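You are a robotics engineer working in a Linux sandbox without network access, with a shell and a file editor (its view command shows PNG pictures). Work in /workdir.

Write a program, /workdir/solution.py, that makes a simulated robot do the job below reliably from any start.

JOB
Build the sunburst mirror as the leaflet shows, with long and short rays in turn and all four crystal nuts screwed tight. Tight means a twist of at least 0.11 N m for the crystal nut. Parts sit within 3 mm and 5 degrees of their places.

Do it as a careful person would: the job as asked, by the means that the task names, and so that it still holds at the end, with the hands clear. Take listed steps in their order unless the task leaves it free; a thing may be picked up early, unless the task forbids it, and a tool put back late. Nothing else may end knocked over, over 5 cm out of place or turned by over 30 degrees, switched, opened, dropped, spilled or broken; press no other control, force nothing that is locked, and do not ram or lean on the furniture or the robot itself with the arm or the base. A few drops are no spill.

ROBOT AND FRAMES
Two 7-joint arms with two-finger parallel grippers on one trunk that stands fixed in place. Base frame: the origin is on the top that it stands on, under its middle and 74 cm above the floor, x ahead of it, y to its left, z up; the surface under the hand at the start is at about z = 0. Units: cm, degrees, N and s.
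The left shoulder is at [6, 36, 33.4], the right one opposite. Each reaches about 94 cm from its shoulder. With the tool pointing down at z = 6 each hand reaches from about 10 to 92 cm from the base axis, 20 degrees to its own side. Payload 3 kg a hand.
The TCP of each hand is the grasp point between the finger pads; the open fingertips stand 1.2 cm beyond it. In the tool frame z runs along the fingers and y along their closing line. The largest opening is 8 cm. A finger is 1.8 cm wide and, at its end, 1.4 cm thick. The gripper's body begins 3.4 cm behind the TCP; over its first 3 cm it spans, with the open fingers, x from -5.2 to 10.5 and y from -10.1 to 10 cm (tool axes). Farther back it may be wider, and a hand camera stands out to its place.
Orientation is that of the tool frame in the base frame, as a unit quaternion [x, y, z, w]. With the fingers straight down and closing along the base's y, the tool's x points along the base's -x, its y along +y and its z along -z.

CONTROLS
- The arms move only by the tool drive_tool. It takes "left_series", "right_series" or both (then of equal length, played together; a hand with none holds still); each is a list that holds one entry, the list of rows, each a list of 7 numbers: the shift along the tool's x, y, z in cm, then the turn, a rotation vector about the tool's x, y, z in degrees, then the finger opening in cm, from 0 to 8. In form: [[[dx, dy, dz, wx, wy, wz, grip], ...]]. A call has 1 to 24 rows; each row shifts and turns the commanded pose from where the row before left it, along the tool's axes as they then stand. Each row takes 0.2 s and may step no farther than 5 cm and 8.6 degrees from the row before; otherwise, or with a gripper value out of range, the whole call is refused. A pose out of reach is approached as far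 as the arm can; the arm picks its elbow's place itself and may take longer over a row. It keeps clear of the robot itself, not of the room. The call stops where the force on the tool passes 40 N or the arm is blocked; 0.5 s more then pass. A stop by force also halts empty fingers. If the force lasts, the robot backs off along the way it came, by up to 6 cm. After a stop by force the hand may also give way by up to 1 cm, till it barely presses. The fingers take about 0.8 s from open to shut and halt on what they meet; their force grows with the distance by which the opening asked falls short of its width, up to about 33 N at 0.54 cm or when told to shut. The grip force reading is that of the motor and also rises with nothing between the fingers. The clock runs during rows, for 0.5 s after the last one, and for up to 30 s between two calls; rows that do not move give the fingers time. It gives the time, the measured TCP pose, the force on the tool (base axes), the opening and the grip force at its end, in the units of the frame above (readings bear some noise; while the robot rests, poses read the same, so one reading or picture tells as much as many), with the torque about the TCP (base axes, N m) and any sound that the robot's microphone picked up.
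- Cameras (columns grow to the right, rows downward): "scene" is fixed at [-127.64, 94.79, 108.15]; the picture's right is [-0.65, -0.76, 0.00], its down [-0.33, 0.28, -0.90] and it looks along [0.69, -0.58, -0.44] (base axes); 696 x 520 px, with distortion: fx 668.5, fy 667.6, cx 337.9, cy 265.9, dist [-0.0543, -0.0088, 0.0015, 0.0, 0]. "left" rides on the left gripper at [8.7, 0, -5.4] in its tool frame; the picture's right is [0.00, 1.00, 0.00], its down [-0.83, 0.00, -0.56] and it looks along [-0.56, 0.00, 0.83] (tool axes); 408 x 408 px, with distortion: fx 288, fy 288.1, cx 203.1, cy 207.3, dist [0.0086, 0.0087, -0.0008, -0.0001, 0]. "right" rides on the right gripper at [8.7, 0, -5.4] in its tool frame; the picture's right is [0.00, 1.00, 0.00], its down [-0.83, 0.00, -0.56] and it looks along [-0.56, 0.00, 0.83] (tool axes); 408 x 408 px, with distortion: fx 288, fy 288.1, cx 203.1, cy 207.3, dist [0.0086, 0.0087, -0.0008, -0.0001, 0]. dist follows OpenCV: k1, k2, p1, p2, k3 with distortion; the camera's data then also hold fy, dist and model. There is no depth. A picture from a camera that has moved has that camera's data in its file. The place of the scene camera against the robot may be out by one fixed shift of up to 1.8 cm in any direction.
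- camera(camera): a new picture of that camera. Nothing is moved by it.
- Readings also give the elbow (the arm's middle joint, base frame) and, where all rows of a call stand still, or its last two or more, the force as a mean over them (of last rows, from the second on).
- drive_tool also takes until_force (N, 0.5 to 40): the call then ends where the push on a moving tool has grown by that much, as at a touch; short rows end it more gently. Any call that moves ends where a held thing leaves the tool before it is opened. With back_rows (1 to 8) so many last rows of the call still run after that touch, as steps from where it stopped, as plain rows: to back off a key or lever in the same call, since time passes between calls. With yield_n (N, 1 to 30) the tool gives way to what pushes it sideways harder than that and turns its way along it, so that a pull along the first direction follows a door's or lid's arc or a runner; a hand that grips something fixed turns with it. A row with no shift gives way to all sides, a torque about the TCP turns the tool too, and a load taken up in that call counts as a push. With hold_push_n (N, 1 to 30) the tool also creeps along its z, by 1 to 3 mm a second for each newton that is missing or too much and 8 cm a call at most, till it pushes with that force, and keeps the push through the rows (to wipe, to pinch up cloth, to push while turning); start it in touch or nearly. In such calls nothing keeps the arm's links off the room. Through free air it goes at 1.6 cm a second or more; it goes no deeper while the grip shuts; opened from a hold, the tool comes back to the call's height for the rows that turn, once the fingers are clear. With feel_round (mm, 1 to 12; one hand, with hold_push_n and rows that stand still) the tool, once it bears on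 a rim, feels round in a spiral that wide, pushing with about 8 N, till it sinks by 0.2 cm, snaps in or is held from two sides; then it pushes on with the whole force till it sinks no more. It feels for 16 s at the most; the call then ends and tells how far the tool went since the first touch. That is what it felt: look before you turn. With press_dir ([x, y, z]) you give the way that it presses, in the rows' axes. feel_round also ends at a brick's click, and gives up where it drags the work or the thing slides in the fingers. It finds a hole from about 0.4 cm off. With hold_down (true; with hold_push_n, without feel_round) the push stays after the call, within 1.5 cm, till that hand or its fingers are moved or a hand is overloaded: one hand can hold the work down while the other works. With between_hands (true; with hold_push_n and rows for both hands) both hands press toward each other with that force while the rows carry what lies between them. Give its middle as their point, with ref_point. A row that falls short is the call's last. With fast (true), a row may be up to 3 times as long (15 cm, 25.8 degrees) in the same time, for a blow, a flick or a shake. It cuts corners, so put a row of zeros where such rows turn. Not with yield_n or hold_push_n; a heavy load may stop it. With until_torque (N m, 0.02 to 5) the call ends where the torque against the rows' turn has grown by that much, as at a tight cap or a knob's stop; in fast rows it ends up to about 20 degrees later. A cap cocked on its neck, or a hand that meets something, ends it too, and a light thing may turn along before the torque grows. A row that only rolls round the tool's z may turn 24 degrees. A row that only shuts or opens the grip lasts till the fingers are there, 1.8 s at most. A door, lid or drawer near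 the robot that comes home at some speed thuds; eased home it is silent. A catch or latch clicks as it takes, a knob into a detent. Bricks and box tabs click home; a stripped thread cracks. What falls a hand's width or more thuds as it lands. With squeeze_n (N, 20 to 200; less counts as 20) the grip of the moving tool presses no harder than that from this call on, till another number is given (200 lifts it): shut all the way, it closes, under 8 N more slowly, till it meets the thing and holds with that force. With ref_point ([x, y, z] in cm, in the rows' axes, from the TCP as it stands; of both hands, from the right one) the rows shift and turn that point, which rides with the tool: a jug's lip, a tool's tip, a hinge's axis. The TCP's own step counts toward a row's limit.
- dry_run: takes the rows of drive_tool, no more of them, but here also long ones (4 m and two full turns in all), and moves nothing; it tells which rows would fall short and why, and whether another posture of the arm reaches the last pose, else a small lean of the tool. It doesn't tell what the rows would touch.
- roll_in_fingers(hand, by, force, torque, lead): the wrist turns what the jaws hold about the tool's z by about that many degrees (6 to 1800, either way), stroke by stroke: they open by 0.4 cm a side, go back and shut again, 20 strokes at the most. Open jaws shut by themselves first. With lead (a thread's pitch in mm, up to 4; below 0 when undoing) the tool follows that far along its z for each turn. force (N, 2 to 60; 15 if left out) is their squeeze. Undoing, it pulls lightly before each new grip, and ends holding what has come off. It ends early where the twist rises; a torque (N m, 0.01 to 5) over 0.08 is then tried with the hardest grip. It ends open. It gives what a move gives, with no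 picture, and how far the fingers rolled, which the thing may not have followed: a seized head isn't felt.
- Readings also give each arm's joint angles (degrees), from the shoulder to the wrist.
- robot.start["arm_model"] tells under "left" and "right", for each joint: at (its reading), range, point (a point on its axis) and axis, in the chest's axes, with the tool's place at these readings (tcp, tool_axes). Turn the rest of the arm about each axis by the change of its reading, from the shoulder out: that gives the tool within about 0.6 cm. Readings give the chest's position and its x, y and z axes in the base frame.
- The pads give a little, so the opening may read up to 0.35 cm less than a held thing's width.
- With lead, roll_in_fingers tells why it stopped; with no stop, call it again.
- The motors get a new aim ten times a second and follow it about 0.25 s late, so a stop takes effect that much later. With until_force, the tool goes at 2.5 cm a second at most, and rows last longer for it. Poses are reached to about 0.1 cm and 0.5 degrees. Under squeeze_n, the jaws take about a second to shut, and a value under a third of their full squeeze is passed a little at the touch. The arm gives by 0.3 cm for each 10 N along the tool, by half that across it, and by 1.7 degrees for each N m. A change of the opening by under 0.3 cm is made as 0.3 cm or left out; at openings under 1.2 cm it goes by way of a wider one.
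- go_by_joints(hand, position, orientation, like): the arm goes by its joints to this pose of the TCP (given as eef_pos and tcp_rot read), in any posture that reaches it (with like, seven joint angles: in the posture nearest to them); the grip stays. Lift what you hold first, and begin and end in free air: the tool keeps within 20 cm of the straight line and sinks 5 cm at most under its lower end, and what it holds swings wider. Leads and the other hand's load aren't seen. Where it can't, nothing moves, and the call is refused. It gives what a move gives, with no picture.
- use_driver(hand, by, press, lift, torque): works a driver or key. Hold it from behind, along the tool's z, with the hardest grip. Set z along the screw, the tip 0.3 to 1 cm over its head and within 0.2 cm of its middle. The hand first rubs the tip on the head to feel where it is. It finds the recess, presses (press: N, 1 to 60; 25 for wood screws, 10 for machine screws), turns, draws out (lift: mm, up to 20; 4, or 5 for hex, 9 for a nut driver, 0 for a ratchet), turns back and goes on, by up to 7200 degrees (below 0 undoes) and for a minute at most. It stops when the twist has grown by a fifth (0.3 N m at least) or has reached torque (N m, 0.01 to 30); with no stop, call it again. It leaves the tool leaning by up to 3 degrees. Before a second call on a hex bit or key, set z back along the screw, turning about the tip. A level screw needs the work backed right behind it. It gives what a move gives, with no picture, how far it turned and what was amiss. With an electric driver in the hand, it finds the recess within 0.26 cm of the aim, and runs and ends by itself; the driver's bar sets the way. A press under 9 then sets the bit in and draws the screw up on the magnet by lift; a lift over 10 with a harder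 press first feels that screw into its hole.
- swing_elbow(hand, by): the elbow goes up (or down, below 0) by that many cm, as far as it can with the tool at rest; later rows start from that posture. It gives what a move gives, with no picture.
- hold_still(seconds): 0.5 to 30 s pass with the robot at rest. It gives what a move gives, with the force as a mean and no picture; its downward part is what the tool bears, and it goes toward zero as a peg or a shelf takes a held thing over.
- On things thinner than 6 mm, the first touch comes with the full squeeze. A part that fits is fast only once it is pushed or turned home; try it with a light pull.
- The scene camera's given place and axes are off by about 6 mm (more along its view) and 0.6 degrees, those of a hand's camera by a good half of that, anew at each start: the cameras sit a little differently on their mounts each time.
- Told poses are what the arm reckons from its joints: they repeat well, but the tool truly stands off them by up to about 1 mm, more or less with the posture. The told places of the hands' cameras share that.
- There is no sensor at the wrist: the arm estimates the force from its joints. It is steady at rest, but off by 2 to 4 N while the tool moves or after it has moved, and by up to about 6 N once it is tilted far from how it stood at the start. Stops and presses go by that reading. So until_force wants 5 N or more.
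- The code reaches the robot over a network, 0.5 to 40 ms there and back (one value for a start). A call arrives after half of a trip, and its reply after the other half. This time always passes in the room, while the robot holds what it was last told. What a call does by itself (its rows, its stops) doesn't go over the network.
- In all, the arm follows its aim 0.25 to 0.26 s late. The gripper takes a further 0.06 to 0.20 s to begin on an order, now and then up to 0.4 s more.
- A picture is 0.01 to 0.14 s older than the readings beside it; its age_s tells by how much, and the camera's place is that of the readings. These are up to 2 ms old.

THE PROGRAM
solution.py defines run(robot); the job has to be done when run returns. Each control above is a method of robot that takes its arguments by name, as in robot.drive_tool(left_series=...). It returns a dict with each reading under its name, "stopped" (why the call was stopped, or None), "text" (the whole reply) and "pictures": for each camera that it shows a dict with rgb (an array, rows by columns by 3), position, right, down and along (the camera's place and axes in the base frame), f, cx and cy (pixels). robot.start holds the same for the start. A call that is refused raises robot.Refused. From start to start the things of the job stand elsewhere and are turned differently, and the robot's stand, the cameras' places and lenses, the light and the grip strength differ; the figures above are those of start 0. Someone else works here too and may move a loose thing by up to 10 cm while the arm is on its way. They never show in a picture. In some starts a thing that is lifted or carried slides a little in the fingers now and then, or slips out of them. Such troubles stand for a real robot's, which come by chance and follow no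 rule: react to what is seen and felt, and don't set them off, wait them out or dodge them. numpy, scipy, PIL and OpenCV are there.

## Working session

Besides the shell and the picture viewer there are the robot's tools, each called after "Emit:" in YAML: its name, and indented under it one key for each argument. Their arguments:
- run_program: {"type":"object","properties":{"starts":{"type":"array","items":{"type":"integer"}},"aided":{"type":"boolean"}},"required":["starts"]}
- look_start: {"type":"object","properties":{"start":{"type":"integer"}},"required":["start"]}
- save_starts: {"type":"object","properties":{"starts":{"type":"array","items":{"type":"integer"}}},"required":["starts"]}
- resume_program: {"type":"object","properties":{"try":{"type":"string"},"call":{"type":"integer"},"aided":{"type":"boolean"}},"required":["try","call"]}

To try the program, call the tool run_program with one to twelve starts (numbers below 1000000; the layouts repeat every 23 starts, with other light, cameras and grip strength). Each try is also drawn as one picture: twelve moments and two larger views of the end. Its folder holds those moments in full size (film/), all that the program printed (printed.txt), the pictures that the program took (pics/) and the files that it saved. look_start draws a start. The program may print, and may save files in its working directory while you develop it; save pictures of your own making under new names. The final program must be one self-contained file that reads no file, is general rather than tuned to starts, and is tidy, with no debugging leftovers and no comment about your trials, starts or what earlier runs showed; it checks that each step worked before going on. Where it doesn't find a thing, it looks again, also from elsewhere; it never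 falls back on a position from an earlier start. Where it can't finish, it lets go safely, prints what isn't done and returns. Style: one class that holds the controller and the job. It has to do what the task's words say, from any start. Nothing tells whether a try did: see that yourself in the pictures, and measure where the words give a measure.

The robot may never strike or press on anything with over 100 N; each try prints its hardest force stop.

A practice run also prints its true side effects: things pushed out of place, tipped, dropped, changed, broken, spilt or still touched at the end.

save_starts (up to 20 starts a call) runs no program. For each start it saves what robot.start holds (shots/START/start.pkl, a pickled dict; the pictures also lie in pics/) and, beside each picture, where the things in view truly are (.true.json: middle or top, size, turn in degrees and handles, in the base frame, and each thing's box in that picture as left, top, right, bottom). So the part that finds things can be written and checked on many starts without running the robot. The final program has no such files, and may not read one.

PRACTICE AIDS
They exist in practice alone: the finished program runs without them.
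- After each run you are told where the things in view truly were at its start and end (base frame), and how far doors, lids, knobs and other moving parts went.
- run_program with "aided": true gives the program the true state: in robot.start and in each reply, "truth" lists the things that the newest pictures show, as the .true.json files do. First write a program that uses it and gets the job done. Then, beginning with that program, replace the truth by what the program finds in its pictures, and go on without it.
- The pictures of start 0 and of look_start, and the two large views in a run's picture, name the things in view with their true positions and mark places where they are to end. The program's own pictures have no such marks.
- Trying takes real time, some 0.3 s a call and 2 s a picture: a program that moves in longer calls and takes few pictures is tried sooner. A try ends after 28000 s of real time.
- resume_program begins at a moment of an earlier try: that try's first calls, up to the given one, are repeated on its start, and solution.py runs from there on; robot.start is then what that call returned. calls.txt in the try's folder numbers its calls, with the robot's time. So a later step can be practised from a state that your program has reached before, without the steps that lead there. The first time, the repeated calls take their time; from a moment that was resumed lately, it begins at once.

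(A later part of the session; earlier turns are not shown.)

```bash
cd /workdir && wc -l src/*.py && sed -n 1,420p src/f_job.py
```

```text
    94 src/a_geometry.py
   175 src/b_kit.py
   512 src/c_vision.py
   112 src/d_map.py
   133 src/e_arm.py
  1186 src/f_job.py
  2212 total

# ------------------------------------------------------------------- the job

APPROACH_OPENING = {"long ray": 2.4, "short ray": 2.4, "mirror": 1.4, "bezel": 1.5, "nut": 3.4, "lying nut": 3.2,
                    "disc": 2.0}
HELD_WIDTHS = {"long ray": [(0.97, 1.63)], "short ray": [(0.97, 1.63)], "mirror": [(0.05, 0.68)],
               "bezel": [(0.07, 0.73)], "nut": [(1.72, 2.3)], "lying nut": [(1.8, 2.28), (2.9, 3.3)]}
SEAT_SLACK = {"long ray": 0.35, "short ray": 0.35, "mirror": 0.35, "bezel": 0.3, "nut": 0.09}
SURVEY = [(36, bearing, 31, 27) for bearing in (-80, -48, -16, 16, 48, 78)] + [
    (52, bearing, 34, 15) for bearing in (70, 42, 14, -14, -42, -68)]
WORK_ROOM, WORK_RADIUS = 18.5, (41.5, 58.0)
HOVER, CARRY = 6.0, 1.0
CRAMPED, NO_GRASP = 75.0, 300.0    # the costs of a part that can hardly be gripped, and not at all
HUB_CLEARANCE = pose(x=0.12)    # a ray passes the hub's edge this far out
RAY_GRIP = 3.05    # how far from its hole a ray is held
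NUT_GRIP = 2.9    # height of the TCP above a nut's foot
LOOSE_TURNS = 5    # these leave a nut just above the bezel, which one tight nut alone would tip up
TWIST = 0.16    # N m; the nuts count as tight from 0.11


def opening_for(kind, grasp):
    """How far the fingers open for a grasp. A lying nut is wider from end to end."""
    return APPROACH_OPENING[kind] + 1.2 * abs(grasp[0, 1]) * (kind == "lying nut")


def leaning(kind, spot, pitch, roll=0):
    """A grasp with the hand leaning, and its fingers as low as if it stood upright."""
    lean = pose(pitch=pitch, roll=roll)
    return raised(spot, -1.2 - carry(lean, hand_points(APPROACH_OPENING[kind])[:18])[:, 2].min()) @ lean


RIGHTING_LEAN, RIGHTED_LEAN = 50, -28
RIGHTING_GRASP = leaning("lying nut", pose(z=1.4), RIGHTING_LEAN)


def plan_righting(nut):
    """Restate a lying nut's grip, so that the hand leans the other way to put it down.

    That stands the nut up; one whose cone pointed upward is laid flat first.
    """
    crystal = carry(nut.grip, [0, 0, NUT_FLAT]) * [1, 0, 1]
    if nut.tip > 20:
        nut.grip = pose(*crystal, pitch=-max(RIGHTED_LEAN, RIGHTING_LEAN - nut.tip)) @ pose(z=-NUT_FLAT)
    else:
        nut.kind = "nut"
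        nut.grip = pose(*crystal, pitch=-max(RIGHTED_LEAN, RIGHTING_LEAN - 100 - nut.tip)) @ pose(z=-NUT_MIDDLE, yaw=22.5)
    nut.tip = 0


def grasps(kind):
    """Ways to hold a part, as (cost, the hand's pose in the part's frame)."""
    leans = [(pitch, 0) for pitch in (0, 12, 22, 32, -12)]
    if kind in GEM_AT:
        spots = [(0, pose(RAY_GRIP, 0, 1.5)), (50, pose(1.5, 0, 1.5)), (60, pose(0, 0, 1.5))]
        leans += [(pitch, roll) for pitch in (0, 12, 22, 32) for roll in (-7, 7, -13, 13)]
    elif kind == "nut":
        spots = [(0, pose(z=NUT_GRIP, yaw=22.5 + angle)) for angle in range(0, 360, 45)]
        leans += [(-21, 0), (-28, 0), (42, 0)]
    elif kind == "lying nut":
        spots = [(20 + abs(wrap(angle, 90)), pose(yaw=angle) @ pose(0, 0.6 * np.sin(np.radians(angle)), 1.4))
                 for angle in range(0, 360, 30)]
        leans += [(-24, 0)]
    else:
        radius, z, angles = {"mirror": ((RIM_INNER + RIM_OUTER) / 2, 1.85, range(0, 360, 30)),
                             "bezel": ((WALL_INNER + WALL_OUTER) / 2, 2.0, np.add(STUD_ANGLES, 45))}[kind]
        spots = [(0, pose(yaw=angle) @ pose(radius, 0, z, side)) for angle in angles for side in (90, -90)]
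    return [(0, RIGHTING_GRASP)] * (kind == "lying nut") + [
        (cost + abs(pitch) + 2.5 * abs(roll), leaning(kind, spot, pitch, roll))
        for (cost, spot), (pitch, roll) in itertools.product(spots, leans)]


def holds_well(part):
    """Whether a part sits in the hand so that it can be put in."""
    hand = np.linalg.inv(part.grip)
    return (not part.stray and tilt_of(hand) < (4 if part.kind == "nut" else 15)
            and (part.kind not in GEM_AT or hand[0, 3] > RAY_GRIP - 0.7))


def hugging(start, path, heights, points):
    """A path on which points of the hand keep close to the table, and rise only where there is something to clear."""
    swept = np.array([carry(place, points) for place in path])
    levels = np.array([place[2, 3] for place in path])
    needs = levels + (np.maximum(heights[map_cells(swept)] + 0.5, CARRY) - swept[..., 2]).max(1)
    needs[[0, -1]] = np.maximum(needs, levels)[[0, -1]]
    apart = abs(np.subtract.outer(range(len(path)), range(len(path))))
    low = [raised(place, lift) for place, lift in zip(path, (needs - 0.5 * (apart - 3).clip(0)).max(1) - levels)]
    return straight(start, low[0]) + low[1:] + straight(low[-1], path[-1])


def seats(kind):
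    """Where parts of a kind belong, as poses in the disc's frame."""
    if kind in GEM_AT:
        first = 0 if kind == "long ray" else 30
        return [pose(yaw=angle) @ pose(PIN_CIRCLE, 0, PLATE_TOP) for angle in range(first, 360, 60)]
    if kind == "mirror":
        return [pose(z=HUB_TOP, yaw=angle) for angle in range(0, 360, 15)]
    if kind == "bezel":
        return [pose(z=HUB_TOP + FLANGE_TOP, yaw=angle) for angle in range(0, 360, 90)]
    return [raised(stud_at(angle), HUB_TOP + FLANGE_TOP + BEZEL_FLOOR) for angle in STUD_ANGLES]


class SunburstBuilder:
    """Drives the robot through the job and keeps track of where the parts are."""

    def __init__(self, robot):
        self.robot = robot
        self.reading = robot.start
        self.arms = {side: arm_model(robot.start, side) for side in ("left", "right")}
        self.side = "right"         # the working arm
        self.opening = 8.0          # what its fingers were last told
        self.mount = np.eye(4)      # its camera's true pose against the told one
        self.tone = None            # the table's colour in that camera
        self.ground = None          # heights of all that is no part of the kit
        self.overlooked = []        # kinds that the survey found too few of, so that it may have mapped one
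        self.disc = None
        self.spot = None            # where the disc is to stand for the work
        self.loose = []             # parts on the table
        self.fitted = []            # parts on the disc; .seat is their pose in its frame
        self.held = None            # the part in the hand; .grip is its pose in the hand's frame
        self.missed = []            # poses that the arm set out for in vain
        self.mirages = []           # finds that did not stand a closer look

    # -------------------------------------------------------------- moving

    @property
    def arm(self):
        return self.arms[self.side]

    @property
    def hand(self):
        tool = pose(*self.reading[self.side + "_eef_pos"])
        tool[:3, :3] = Rotation.from_quat(self.reading[self.side + "_tcp_rot"]).as_matrix()
        return tool @ HAND_TO_TOOL

    @property
    def joints(self):
        return self.reading[self.side + "_joint angles"]

    @property
    def contorted(self):
        """Whether the elbow has swung far to the side, or the wrist has flipped over."""
        return abs(self.joints[2]) > 45 or abs(self.joints[4]) > FLIPPED

    @property
    def width(self):
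        return self.reading[self.side + "_width"]

    @property
    def slipped(self):
        """Whether the fingers have closed on the place of the part that they held."""
        return self.held is not None and self.width < 0.4 * self.held.width

    def call(self, control, **arguments):
        self.reading = getattr(self.robot, control)(**arguments)

    def drive(self, path, stride=4.5, rests=1, **options):
        """Run along a path of close poses. False if the move was stopped or fell far short."""
        stops = [self.hand]
        for behind, place, ahead in zip(stops + path, path, path[1:] + [None]):
            if (ahead is None or not is_near(stops[-1], ahead, stride, 8.4)
                    or np.linalg.norm((behind - 2 * place + ahead)[:3, 3]) > 0.8):
                stops.append(place)
        stops += stops[-1:] * rests
        for first in range(0, len(stops) - 1, 24):
            self.call("drive_tool", **self.series(stops[first:first + 25]), **options)
            if self.reading["stopped"] or self.slipped or not is_near(self.hand, stops[first:first + 25][-1], 2.5, 8):
                return False
        return True

    def series(self, stops):
        """The rows that lead the working hand from pose to pose, as an argument of the controls."""
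        tools = [place @ HAND_TO_TOOL for place in stops]
        return {self.side + "_series": [[[*map(float, offset(*step)), self.opening] for step in zip(tools, tools[1:])]]}

    def move(self, goal, stride=4.5, **options):
        return self.drive(straight(self.hand, goal, min(1.0, stride / 2)), stride, **options)

    def lower(self, goal, stride=0.4):
        """Move gently to a pose. False if something was touched on the way."""
        return self.move(goal, stride, until_force=7.0)

    def haul(self, goal):
        """Drag a load to a pose, going on after a jolt. False if it is stuck."""
        before = self.hand
        while not self.move(goal, 0.8, until_force=22.0):
            if distance(self.hand, goal) > distance(before, goal) - 0.2:
                return False
            before = self.hand
        return True

    def set_fingers(self, opening):
        self.opening = float(opening)
        self.drive([self.hand])

    def jump(self, goal):
        """Go by the joints to a pose well above the table, with the elbow upright. False if the robot refuses."""
        joints = solve_joints(self.arm, goal)
        try:
            self.call("go_by_joints", hand=self.side, position=goal[:3, 3].tolist(),
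                      orientation=Rotation.from_matrix((goal @ HAND_TO_TOOL)[:3, :3]).as_quat().tolist(),
                      **({} if joints is None else {"like": joints.tolist()}))
        except self.robot.Refused:
            return False
        return True

    def assembly(self):
        for part in self.fitted:
            part.pose = self.disc.pose @ part.seat
        return [self.disc] + self.fitted

    def obstacles(self, left_out=()):
        """The map of all but some parts. Only for a stray part may the fingers reach into others."""
        parts = heights_of(without(self.loose + self.assembly(), *left_out), any(part.stray for part in left_out))
        return np.maximum(grown(self.ground, 0.5), grown(parts, 0.25))

    def is_clear(self, path, heights, opening, cargo=()):
        """Whether the hand and its cargo touch nothing along a path."""
        points = np.vstack([hand_points(opening), np.reshape(cargo, (-1, 3))])
        swept = np.array([np.vstack([carry(place, points), wrist_points(self.arm, place)]) for place in path])
        below = heights[map_cells(swept)]
        return not ((swept[..., 2] < below + 0.3) & (below > 0)).any() and swept[..., 2].min() >= -0.1

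    def is_free(self, path, heights, opening, cargo=()):
        """Whether a path is clear, and within the arm's reach."""
        return self.is_clear(path, heights, opening, cargo) and all(
            solve_joints(self.arm, place) is not None or is_near(place, self.hand, 4, 15)
            for place in path[::-2] + path[:1])

    def cargo(self):
        """Points under the held part; a stray one may hang lower than is known."""
        return carry(self.held.grip, underside(self.held.kind) - [0, 0, CARRY * self.held.stray]) if self.held else ()

    def reaches(self, path):
        """Whether the robot's own check of its joints and its body lets the arm follow a path."""
        stops = [self.hand] + path[::-(len(path) // 20 + 1)][::-1]
        return "short" not in self.robot.dry_run(**self.series(stops))["text"]

    def ways(self, goal):
        """Paths to a pose: the lowest and shortest first, then some by way of random stops."""
        start, end = polar(self.arm, self.hand), polar(self.arm, goal)
        wrist = -self.arm.sense * self.joints[6]
        start[3] = wrist + wrap(start[3] - wrist)
        hanging = -(self.cargo() @ self.hand[2, :3]).min() if self.held else 1.8
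        bands = [(0, 99), (34, 99), (34, 44)] + [(radius, radius) for radius in (36, 44, 52, 60, 68)]
        for z, (near, far) in itertools.product((0, 4.2, 6.5, 9, 14, 22), bands):
            vias = [np.r_[np.clip(stop[0], near, far), stop[1], max(stop[2], z + hanging), stop[3:]]
                    for stop in (start, end)]
            lifts = [np.r_[stop[:2], via[2:]] for stop, via in zip((start, end), vias)] if z < 9 else vias
            yield swing(self.arm, [start, lifts[0], *vias, lifts[1], end]) or [goal]
        dice = np.random.default_rng(len(self.missed))
        for top in np.linspace(8, 32, 250):
            lifts = [stop + [0, 0, dice.uniform(0, 5), 0, 0, 0] for stop in (start, end)]
            vias = [np.r_[dice.uniform(32, 60), stop[1] + dice.normal(0, 15), hanging + dice.uniform(4.2, top),
                          stop[3] * dice.uniform() + dice.normal(0, 40), stop[4:] * dice.uniform()]
                    for stop in (start, end)]
            yield swing(self.arm, [start, lifts[0], *vias, lifts[1], end])

    def route(self, goal, *onward):
        """A free way to a pose from which the arm can go on straight to further poses, or None.

        A part is carried close to the table where that can be done.
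        """
        heights, cargo, start, low = self.obstacles(), self.cargo(), self.hand, []
        if self.held:
            points = np.vstack([hand_points(self.width), cargo])
            low = [hugging(start, path, heights, points) for path in itertools.islice(self.ways(goal), 8)]
            low = sorted((path for path in low if max(place[2, 3] for place in path) < 14),
                         key=lambda path: sum(place[2, 3] for place in path))
        free = (path for path in itertools.chain(low, self.ways(goal))
                if self.is_free([place for place in path[2:] if not is_near(levelled(place), levelled(start), 0.05, 0.5)]
                                or [goal], heights, self.width, cargo))
        return next((path for path in itertools.islice(free, 3) if self.reaches(path + through(goal, *onward))), None)

    def follow(self, path):
        """Drive along a route. If the arm can't get to its end, it backs off."""
        behind, goal = [self.hand] + path, path[-1]
        if self.drive(path, 2.5 if self.held else 4.5) and (is_near(self.hand, goal, 0.4, 2) or self.move(goal)):
            return True
        if not self.slipped:
            self.missed.append(goal)
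            reached = np.argmin([np.linalg.norm(offset(self.hand, place) * [3, 3, 3, 1, 1, 1]) for place in behind])
            self.drive(behind[max(0, reached - 8):reached + 1][::-1])
        return False

    def back_off(self):
        """If the hand all but touches something mapped, ease it away by the shortest way. False if it didn't move."""
        if self.is_clear([self.hand, raised(self.hand, 2)], grown(self.ground, 1.25), self.width):
            return False
        heights, cargo = np.maximum(self.obstacles(), grown(self.ground, 2)), self.cargo()
        shifts = sorted(box(range(-5, 6), range(-5, 6), range(6)), key=np.linalg.norm)
        for goal in (pose(*shift) @ self.hand for shift in shifts):
            if self.is_free([goal, raised(goal, 2)], heights, self.width, cargo):
                return self.lower(goal)
        return False

    def unwind(self):
        """If the wrist has flipped over, turn it back. False if it didn't move."""
        if abs(self.joints[4]) < FLIPPED:
            return False
        heights, cargo = self.obstacles(), self.cargo()
        clear = (path for path in unwinding_paths(self.arm, np.array(self.joints), self.hand)
                 if self.is_clear(path[3:], heights, self.width, cargo))
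        path = next(filter(self.reaches, itertools.islice(clear, 10)), None)
        return path is not None and self.follow(path)

    def travel(self, goal, *onward):
        """Go by a route to a pose. False if the hand doesn't get there."""
        if self.slipped or not self.is_free([goal], self.obstacles(), self.width, self.cargo()):
            return False
        path = self.route(goal, *onward)
        if path is None and self.back_off() | self.unwind():
            path = self.route(goal, *onward)
        return path is not None and not self.slipped and self.follow(path)

    def was_missed(self, goal):
        return any(is_near(goal, other, 1, 5) for other in self.missed)

    def approach(self, options, opening=None):
        """Go to the first goal that can be reached, and return its label; None if there is none.

        Each option is a label, a goal in free air and the poses that the hand is to take after it.
        """
        if opening is not None and opening != self.opening:
            self.set_fingers(opening)
        self.right_elbow()
        untried = (option for option in options if not self.was_missed(option[1]))
        return next((label for label, *poses in itertools.islice(untried, 10) if self.travel(*poses)), None)

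    def rise(self):
        """Lift the empty hand high above the table and set the elbow upright. False if there is no way."""
        bearing = np.clip(polar(self.arm, self.hand)[1], -70, 70)
        for part, (radius, pitch) in itertools.product((1, 0.5, 0), ((45, 20), (38, 20), (50, -28))):
            if (self.travel(from_polar(self.arm, radius, bearing * part, 33, 0, pitch))
                    and (not self.contorted or self.jump(self.hand))):
                return True
        return False

    def swing_round(self, radius, bearing, *rest):
        """From high above the table, go round the arm's base to a polar pose. False if the robot refuses."""
        start = polar(self.arm, self.hand)[1]
        return all(self.jump(from_polar(self.arm, radius, stop, *rest))
                   for stop in np.linspace(start, bearing, 2 + int(abs(bearing - start) / 90))[1:])

    def right_elbow(self):
        """Undo a sideways swing of the elbow."""
        _, lean, swung, *_ = self.joints
        joints = solve_joints(self.arm, self.hand)
        if abs(swung) > 75:
            if not self.held:
                self.rise()
        elif abs(swung) > 30 and abs(lean) > 15 and joints is not None and (
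                abs(joints[6] - self.arm.limits[6].mean()) < np.ptp(self.arm.limits[6]) / 2 - 5):
            self.call("swing_elbow", hand=self.side, by=30.0)

    # -------------------------------------------------------------- looking

    def look(self):
        view = make_view(self.robot.camera(camera=self.side)["pictures"][self.side], self.hand, self.width)
        set_mount(view, self.mount)
        classify(view, table_tone([view]) if self.tone is None else self.tone)
        return view

    def spot_disc(self, views):
        """The views that show the bare disc whole where it was last seen, each with the disc's pose."""
        fits = [(view, fit_rough(view, "disc", place, height_spread=1.0))
                for view in views for place in find_round(view, "disc")
                if (presence(view, new_part("disc", place)) or 0) > 0.35]
        sightings = [(view, levelled(fit.pose)) for view, fit in fits if fit.quality > 0.65]
        return [(view, place) for view, place in sightings if distance(place, sightings[-1][1]) < 1.5]

    def choose_arm(self):
        """Find the disc from above. The arm nearest to it works, and the other is parked high up."""
        for self.side in self.arms:
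            self.move(raised(self.hand, max(0, 32 - self.hand[2, 3])))
        for self.side in self.arms:
            self.jump(from_polar(self.arm, 34, 0, 45, 0, 25))
        for bearing, self.side in itertools.product((0, 25, 50), ("right", "left")):
            if bearing:
                self.jump(from_polar(self.arm, 34, self.arm.sense * bearing, 45, 0, 25))
            sightings = self.spot_disc([self.look()])
            if bearing:
                self.jump(from_polar(self.arm, 34, 0, 45, 0, 25))
            if sightings:
                worker, self.side = sorted(self.arms, key=lambda side: distance(self.arms[side].base, sightings[0][1]))
                self.jump(from_polar(self.arm, 32, 0, 62, 0, 25))
                self.side = worker
                return
        raise RuntimeError("the backing disc was not found")

    def sweep(self, twist=0.0):
        """Pictures of the whole table from above."""
        views = []
        self.set_fingers(8)
        for radius, bearing, z, pitch in SURVEY:
            if self.swing_round(radius, self.arm.sense * bearing, z, twist * (abs(bearing) < 60), pitch):
                self.call("hold_still", seconds=0.5)
                views.append(self.look())
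        self.swing_round(36, polar(self.arm, self.hand)[1], 31, 0, 27)
        return views

    def survey(self):
        """Find the disc and the loose parts, and map all else."""
        views = self.sweep()
        self.tone = table_tone(views)
        for view in views:
            classify(view, self.tone)
        sightings = self.spot_disc(views)
        if not sightings:
            raise RuntimeError("the backing disc was not found")
        seen_in = [view for view, _ in sightings]
        fit = calibrate(seen_in, sightings[0][1], self.mount)
        self.mount = fit.mount
        for view in views:
            set_mount(view, self.mount)
        self.disc = new_part("disc", orient_bare_disc(seen_in, levelled(fit.pose)))
        self.take_stock(views)
        if not self.all_known():
            views += self.sweep(40)
            self.take_stock(views)
        self.overlooked = list(filter(self.missing, KIT))
```

```bash
cd /workdir && sed -n 420,820p src/f_job.py
```

```text
        self.overlooked = list(filter(self.missing, KIT))
        self.ground = with_robot(carve_heights(views, self.loose + self.assembly()),
                                 [arm.base for arm in self.arms.values()])

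    def missing(self, kind):
        return KIT[kind] - sum(part.kind.endswith(kind) for part in self.loose + self.fitted + [self.held] if part)

    def all_known(self):
        return not any(map(self.missing, KIT))

    def mapped(self, part):
        """1 for a find on something mapped. A nut's look-alikes are taller, and so seem to lie a little aside."""
        room = room_around(self.ground > 0)[map_cells(footprint(part).mean(0))]
        return ramp(room, 2.0 if part.kind.endswith("nut") else CELL, 0)

    def doubt(self, part):
        """Below 0 for a find that can be trusted. Look-alikes lie far from the kit at first, and are mapped later."""
        if self.ground is None:
            foreign = max(0, distance(part.pose, self.disc.pose) - 55) / 60
        else:
            foreign = self.mapped(part) * (0.3 if part.kind in self.overlooked else 1) + 0.2 * self.strikes(part)
        perched = np.linalg.norm((footprint(part) - self.disc.pose[:3, 3])[:, :2], axis=1).min() < PLATE_RADIUS - 0.8
        return foreign + perched + (1.45 if part.kind == "nut" else 1.62) - part.quality - part.score

    def strikes(self, part):
        """How often a part was seen in the same place in vain."""
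        return sum(other.kind == part.kind and distance(other.pose, part.pose) < 1.5 for other in self.mirages)

    def take_stock(self, views):
        """Forget the loose parts that pictures show to be gone, and find the ones that are missing."""
        everything = self.loose + self.assembly()
        for part in [part for part in self.loose if not part.stray]:
            scores = [presence(view, part, without(everything, part)) for view in views]
            if max((score for score in scores if score is not None), default=1) < 0.4:
                self.loose = without(self.loose, part)
        for kind in filter(self.missing, KIT):
            found = sorted(find_parts(views, kind, self.loose + self.assembly()), key=self.doubt)
            for part in [part for part in found if self.doubt(part) < 0][:self.missing(kind)]:
                self.loose.append(part)
                if self.ground is not None:
                    self.ground[(grown(heights_of([part]), 2) > 0) & (self.ground < 5)] = 0

    def take_strays(self, views, place):
        """Find missing parts that have fallen over, or onto others, around a spot."""
        for kind in KIT:
            for _ in range(self.missing(kind)):
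                points = [point for point in find_landmarks(views, kind, place, self.loose + self.fitted)
                          if not self.ground[map_cells(point)]]
                found = [stray_at(views, kind, point) for point in points[:3 if kind in GEM_AT else 10]]
                for part in found:
                    part.quality -= 0.08 * self.strikes(part) + 0.2 * self.mapped(part) * (kind == "nut")
                self.loose += [part for part in sorted(found, key=lambda part: -part.quality)[:1] if part.quality > 0.6]

    def look_down_on(self, place, height, turn=0.0):
        """A view of a spot from above, or with a turn from its side, or None if the hand can't get there."""
        radius, bearing = polar(self.arm, place)[:2]
        bearing -= 9 * turn / max(radius, 30)
        heights = self.obstacles()
        goals = (from_polar(self.arm, radius + beyond, bearing, height, turn, pitch)
                 for beyond, pitch in itertools.product((5, -1, 11, -7, 17), (25, 10, 35)))
        if not self.approach((True, goal) for goal in goals if self.is_free([goal], heights, 8)):
            return None
        self.set_fingers(8)
        return self.look()

    def turn_to(self, place):
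        """If a spot lies far round the arm's base, go there high up, which spares the elbow, and look around."""
        bearing = np.clip(polar(self.arm, place)[1], -78, 78)
        if (abs(bearing - polar(self.arm, self.hand)[1]) > 40 or self.contorted) and self.rise():
            self.set_fingers(8)
            self.swing_round(36, bearing, 31, 0, 27)
            self.call("hold_still", seconds=0.5)
            self.take_stock([self.look()])

    def search_around(self, place):
        """Look for missing parts around a spot. True if none is missing any more."""
        views, disc_known = [], distance(place, self.disc.pose) > WORK_ROOM
        for height, turn in ((22, 0), (22, 40), (22, -40)):
            view = self.look_down_on(place, height, turn)
            if view is not None:
                views.append(view)
                disc_known |= self.track_disc(view)
                self.take_stock([view])
                if self.all_known():
                    return True
        if not disc_known:
            self.find_disc()
        if views:
            self.take_strays(views, place)
        return self.all_known()

    def search(self, place):
        """Look around a spot, and then all over the table, for parts that are not where they were thought to be."""
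        if self.search_around(place):
            return
        self.find_disc()
        for twist in (0, 40, -40):
            if not self.all_known() and self.rise():
                self.take_stock(self.sweep(twist))
            if self.all_known() or self.search_around(place if twist else self.disc.pose):
                return
        raise RuntimeError(f"a {next(filter(self.missing, KIT))} was not found")

    def track(self, view, part):
        """Measure a loose part that should be close to its known pose. False if it isn't there."""
        if part.stray:
            turns = itertools.product((0, -18, 18) if part.kind == "lying nut" else [0], {part.tip, 0})
            fits = [fit_stray([view], part.kind, part.pose @ pose(0, 0, NUT_FLAT, *turn) @ pose(z=-NUT_FLAT))
                    for turn in turns]
        else:
            starts = find_rays(view, part.kind) if part.kind in GEM_AT else find_round(view, part.kind)
            starts = [pose(*start[:3, 3], yaw_of(start if part.kind in GEM_AT else part.pose))
                      for start in starts if distance(start, part.pose) < 1.5]
            fits = [fit_rough(view, part.kind, start) for start in starts + [part.pose]]
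        fit = max(fits, key=lambda fit: fit.quality)
        if fit.quality < (0.6 if part.stray else 0.7):
            return False
        period, yaw = TURN_PERIOD.get(part.kind, 360), yaw_of(part.pose)
        take_pose(part, fit.pose if part.stray else pose(*fit.pose[:2, 3], 0, yaw + wrap(yaw_of(fit.pose) - yaw, period)))
        if part.kind in GEM_AT:
            part.rolled = roll_of(view, part)
            part.stray |= part.rolled != 0
        return True

    def in_front(self, *kinds):
        """Bodies of the held part and of the fitted ones of some kinds."""
        if self.held:
            self.held.pose = self.hand @ self.held.grip
        return placed_solids([part for part in self.assembly() if part.kind in kinds] + [self.held] * bool(self.held))

    def track_disc(self, view):
        """Measure the disc where it should be. False if it isn't there or can't be seen."""
        studs = placed_solids([self.disc])[2:]
        riders = [("stud", [stud_at(angle) for angle in STUD_ANGLES], self.in_front("mirror", "nut"))]
        if any(part and part.kind == "mirror" for part in self.fitted + [self.held]):
            riders += [(kind, [part.seat for part in self.fitted if part.kind == kind],
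                        self.in_front("mirror", "bezel", "nut") + studs) for kind in GEM_AT]
        fit = first_good(fit_edges([view], "disc", levelled(self.disc.pose) @ pose(*shift), (0.3, 0.3, 0.06, 0.1, 0.1, 1.0),
                                   (7, 4, 3, 2, 2), self.in_front(*KIT) + studs, riders)
                         for shift in [(0, 0), *ring(0.4, 0, 6)])
        if fit.quality < 0.6 or fit.quality * fit.count < 24:
            return False
        self.disc.pose = fit.pose
        return True

    def find_disc(self):
        """Look for the disc around its last known place."""
        known = self.disc.pose
        for height, turn in ((22, 0), (30, 30), (30, -30), (38, 0)):
            view = self.look_down_on(known, height, turn)
            for place in find_round(view, "disc") if view else []:
                self.disc.pose = orient_disc(view, pose(*place[:2, 3], 0, yaw_of(known)), self.fitted)
                if self.track_disc(view):
                    return self.take_stock([view])
                self.disc.pose = known
        raise RuntimeError("the backing disc was lost from sight")

    def calibrate_close(self):
        """Calibrate the camera on the bare disc, from all sides that the arm can reach."""
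        views, bearing = [], polar(self.arm, self.disc.pose)[1]
        for yaw, z in ((0, 18), (-70, 9), (0, 6), (70, 9), (150, 7)):
            side = pose(*self.disc.pose[:2, 3], 0, bearing + self.arm.sense * yaw)
            goals = [side @ pose(ahead + z * np.tan(np.radians(pitch)), 0, z, 0, pitch) for ahead in (0, 4, 8)
                     for pitch in ((28, 35) if z > 10 else (0, 12, 24))]
            heights = self.obstacles()
            if self.approach(((True, goal) for goal in goals if self.is_free([goal], heights, 8)), 8):
                views.append(self.look())
        fit = calibrate(views, self.disc.pose, self.mount) if len(views) > 1 else None
        if fit is None or fit.quality < 0.85:
            return False
        self.mount, self.disc.pose = fit.mount, levelled(fit.pose)
        return True

    # -------------------------------------------------------------- handling

    def free_grasps(self, part, heights):
        """Ways to hold a part that nothing hinders, the handiest first, as (cost, the hand's pose in its frame).

        For a stray part it has to do if the fingers get near enough to feel their way down.
        """
        wrist = polar(self.arm, self.hand)[3]
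        options = [(cost + 40 * short + 0.05 * abs(polar(self.arm, part.pose @ grasp)[3] - wrist / 3), short, grasp)
                   for cost, grasp in grasps(part.kind) for short in ((0, 0.5, 1.0, 1.6) if part.stray else [0])]
        for cost, short, grasp in sorted(options, key=lambda option: option[0]):
            path = [part.pose @ grasp @ pose(z=height) for height in np.linspace(short, HOVER, 6)]
            if (not short or tilt_of(grasp) < 25) and self.is_free(path, heights, opening_for(part.kind, grasp)):
                yield cost, grasp

    def grasp_cost(self, kind, place, heights):
        return next(self.free_grasps(new_part(kind, place), heights), (NO_GRASP,))[0]

    def recognise(self, part):
        """Measure the loose part below the hand. False if it has moved and has to be approached anew."""
        before, view = part.pose, self.look()
        if not self.track(view, part):
            self.dismiss(part)
            return False
        return is_near(before, part.pose, 1.5, 25)

    def relocate(self, part):
        self.loose = without(self.loose, part)
        self.search(part.pose)

    def dismiss(self, part):
        """Look anew for a part that was not as it seemed."""
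        self.mirages.append(part)
        self.relocate(part)

    def pick(self, part):
        """Take a loose part and lift it. False if it isn't in the hand."""
        self.turn_to(part.pose)
        if not any(part is other for other in self.loose):
            if not self.all_known():
                self.search(part.pose)
            return False
        if part.kind == "lying nut" and self.effort(part) > CRAMPED and self.free_up(part):
            return False
        options = ((grasp, part.pose @ grasp @ pose(z=HOVER), part.pose @ grasp)
                   for _, grasp in self.free_grasps(part, self.obstacles([part])))
        grasp = self.approach(options, APPROACH_OPENING[part.kind])
        if grasp is None and not self.free_up(part):
            if self.strikes(part) > 1:
                raise RuntimeError(f"a {part.kind} lies where it can't be reached")
            self.dismiss(part)
        if grasp is None or not self.recognise(part) or part.rolled and self.roll_over(part):
            return False
        goal = part.pose @ grasp
        if not self.is_clear([goal @ pose(z=1.6), goal @ pose(z=HOVER)], self.ground, self.opening):
            return False
        if not self.close_on(part, grasp):
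            self.missed += [goal @ pose(z=HOVER)] * part.stray
            self.move(goal @ pose(z=HOVER))
            self.dismiss(part)
            return False
        self.loose = without(self.loose, part)
        self.held, part.width, part.opening = part, self.width, opening_for(part.kind, grasp)
        part.grip = np.linalg.solve(self.hand, part.pose)
        if part.kind in GEM_AT:
            pitch = Rotation.from_matrix(grasp[:3, :3]).as_euler("ZYX", degrees=True)[1]
            part.grip = pose(*part.grip[:3, 3] * [1, 0, 1], pitch=-pitch)
        elif grasp is RIGHTING_GRASP:
            plan_righting(part)
        else:
            part.grip[:3, :3], part.grip[1, 3] = grasp[:3, :3].T, np.linalg.inv(grasp)[1, 3]
        self.move(self.hand @ pose(z=(3 if part.stray else CARRY) / goal[2, 2]), 1.2)
        return self.still_held()

    def close_on(self, part, grasp):
        """Go down to a part and shut the fingers. If they find no such part there, they open again.

        A stray nut is tried higher up if the fingers have caught something beside it too.
        """
        goal, opening = part.pose @ grasp, opening_for(part.kind, grasp)
        self.opening = opening
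        if not self.move(goal @ pose(z=3.4 if part.stray else 2.2)):
            return False
        if not self.lower(goal):
            if not part.stray or not is_near(self.hand, goal, 1.2, 5):
                return False
            self.move(raised(self.hand, 0.1))
        while True:
            self.set_fingers(0)
            caught = self.width
            if any(least < caught < most for least, most in HELD_WIDTHS[part.kind]):
                return True
            self.set_fingers(opening)
            if not (part.stray and caught > 2 and self.hand[2, 3] < goal[2, 3] + 1.2 and self.move(raised(self.hand, 0.35))):
                return False

    def roll_over(self, ray):
        """Roll a ray that lies the wrong way up by a quarter turn. False if there is no room.

        The inner edge of a fingertip presses on the ray's top close to one side, and follows it round as it tips.
        """
        pivot = levelled(ray.pose) @ pose(2.0, ray.rolled * (0.65 - self.opening / 2), 1.2)
        arc = [pivot @ pose(*carry(pose(roll=-ray.rolled * angle), [0, -ray.rolled * 0.3, 1.3]))
               for angle in range(0, 90, 5)]
        if (ray.pose[2, 3] > 0.4 or not self.is_free([raised(arc[0], 3)] + arc, self.obstacles([ray]), self.opening + 1)
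                or not self.approach([(True, raised(arc[0], 2), arc[0], arc[-1])])):
            return False
        self.move(raised(arc[0], 0.5))
        self.lower(raised(arc[0], -0.3), 0.1)
        pressed = self.hand[2, 3] - arc[0][2, 3] - 0.16
        self.drive([raised(place, pressed) for place in arc], 0.15)
        self.move(raised(self.hand, HOVER - 1))
        self.relocate(ray)
        return True

    def still_held(self):
        """Whether the part is still between the fingers. If not, it is looked for."""
        if not self.slipped:
            return True
        self.held, place = None, self.hand @ self.held.grip
        self.move(raised(self.hand, 4), 2.0)
        self.search(place)
        return False

    def keep_out(self):
        """The cells of the map that the disc needs: its way to the work spot and the room around that."""
        points, start = map_points()[..., :2], self.disc.pose[:2, 3]
        way = self.spot[:2, 3] - start
        along = np.clip((points - start) @ way / max(way @ way, 1e-6), 0, 1)
        reach = WORK_ROOM if self.fitted else PLATE_RADIUS + 2.5
        return ((np.linalg.norm(points - start - along[..., None] * way, axis=-1) < reach)
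                | (np.linalg.norm(points - self.spot[:2, 3], axis=-1) < WORK_ROOM))

    def parking_places(self, shun):
        """Free poses on the table for the held part from which it is easy to take again, the nearest first."""
        part, heights, here = self.held, self.obstacles(), self.hand
        room, roomy = room_around((heights > 0) | self.keep_out() | shun), grown(heights, 3.0 if part.rolled else 0.75)
        beneath = levelled(np.linalg.inv(levelled(np.linalg.inv(part.grip))))
        hemmed, options = np.maximum(12 - room_around(self.ground > 5), 0), []
        ahead = -yaw_of(beneath) if part.kind == "lying nut" else 0
        for radius, bearing, turn in itertools.product(range(34, 70, 2), range(-100, 101, 2), range(-50, 51, 25)):
            hand = from_polar(self.arm, radius, bearing, 0, ahead + turn)
            options.append((distance(hand, here) + 0.5 * distance(hand, self.spot) + 0.05 * abs(turn)
                            + 2 * hemmed[map_cells(hand[:3, 3])], hand))
        offered = [part.pose]
        for _, hand in sorted(options, key=lambda option: option[0]):
            place = hand @ beneath
            goal = place @ np.linalg.inv(part.grip)
            if (room[map_cells(carry(place, underside(part.kind)))].min() > 2.0
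                    and all(distance(place, other) > 4 for other in offered)
                    and self.is_free([goal, raised(goal, HOVER)], roomy, part.opening) and is_handy(self.arm, goal)
                    and self.grasp_cost(part.kind, place, roomy) < 10):
                offered.append(place)
                yield place

    def park(self, shun=False):
        """Put the held part down on a free spot of the table."""
        part = self.held
        place = self.approach((place, *(raised(place, height) @ np.linalg.inv(part.grip) for height in (CARRY, 0, 9)))
                              for place in self.parking_places(shun))
        if not self.still_held():
            return
        if place is None:
            self.set_down()
            return self.search(self.hand)
        if not part.rolled and abs(part.tip) < 20 and self.measure_held(self.look()):
            self.move(raised(place, CARRY) @ np.linalg.inv(part.grip))
        self.lower(raised(place, -0.03) @ np.linalg.inv(part.grip), 0.25)
        if self.still_held():
            part.pose, part.stray = place, part.rolled != 0 or part.kind == "lying nut"
            self.loose.append(part)
            self.release()

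    def set_down(self):
        """Lower the held part right where it is until it touches, and let go."""
        self.lower(raised(self.hand, -self.hand[2, 3]))
        self.release()

    def release(self):
        part, self.held = self.held, None
        self.set_fingers(part.opening)
        self.move(raised(self.hand, HOVER - 1), 2.5)

    def measure_held(self, view):
        """Measure how the part sits in the fingers, where it may have slid. False if it can't be made out."""
        part = self.held
        guesses = [(0, 0.06, 1), (0, 0.3, 1), (0, 0.1, 6), (0.4, 0.3, 3), (-0.4, 0.3, 3)]
        if part.kind.endswith("nut"):
            guesses = [(shift, 0.04, 0.5) for shift in (0, 0.3, -0.3)]
        fit = first_good(fit_edges([view], part.kind, view.hand @ pose(x=shift) @ part.grip, (0.3, 0.3, slid, tipped, tipped, 2),
                                   (10, 6, 4, 2.5, 2)) for shift, slid, tipped in guesses)
        if fit.quality < 0.6:
            return False
        part.grip = np.linalg.solve(view.hand, fit.pose)
        return True

    def free_up(self, part, *waiting):
        """For a part that can't be gripped, move a neighbour away or draw the part out. False if neither helps."""
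        neighbours = [other for other in without(self.loose, part) if runs_into(footprint(part), other, 3)]
        if self.effort(part) >= NO_GRASP and any(self.free_grasps(part, self.obstacles([part] + neighbours))):
            if self.clear_away(neighbours, footprint(part), part, *waiting):
                return True
        if part.kind not in (*GEM_AT, "lying nut"):
            return False
        plans = sorted(itertools.islice(self.drags(part), 10), key=lambda plan: len(plan[3]))
        for touch, shift, swept, blockers in plans[:3] if waiting else plans:
            if self.clear_away(blockers, swept, part, *waiting) if blockers else self.draw_out(part, touch, shift):
                return True
        return not waiting and any(self.draw_out(part, touch, shift) for touch, shift, _, _ in plans)

    def clear_away(self, parts, points, *waiting):
        """Take a step toward moving parts away from some points. False if that can't be done."""
        if len(without(parts, *waiting)) < len(parts):
            return False
        part = min(parts, key=self.effort)
        if self.effort(part) >= NO_GRASP:
            return self.free_up(part, *waiting)
        zone = np.zeros(MAP_SHAPE)
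        zone[map_cells(points[points[:, 2] < 4])] = 1
        if self.pick(part):
            self.park(grown(zone, 3) > 0)
        return True

    def fingertip_touches(self, part, heights):
        """Poses of the shut hand that can draw a ray or a lying nut along, the best first, as (pose, only pulls).

        The fingertip presses on the part's top; that of a steeply leaning hand does better behind a ray's edge.
        """
```

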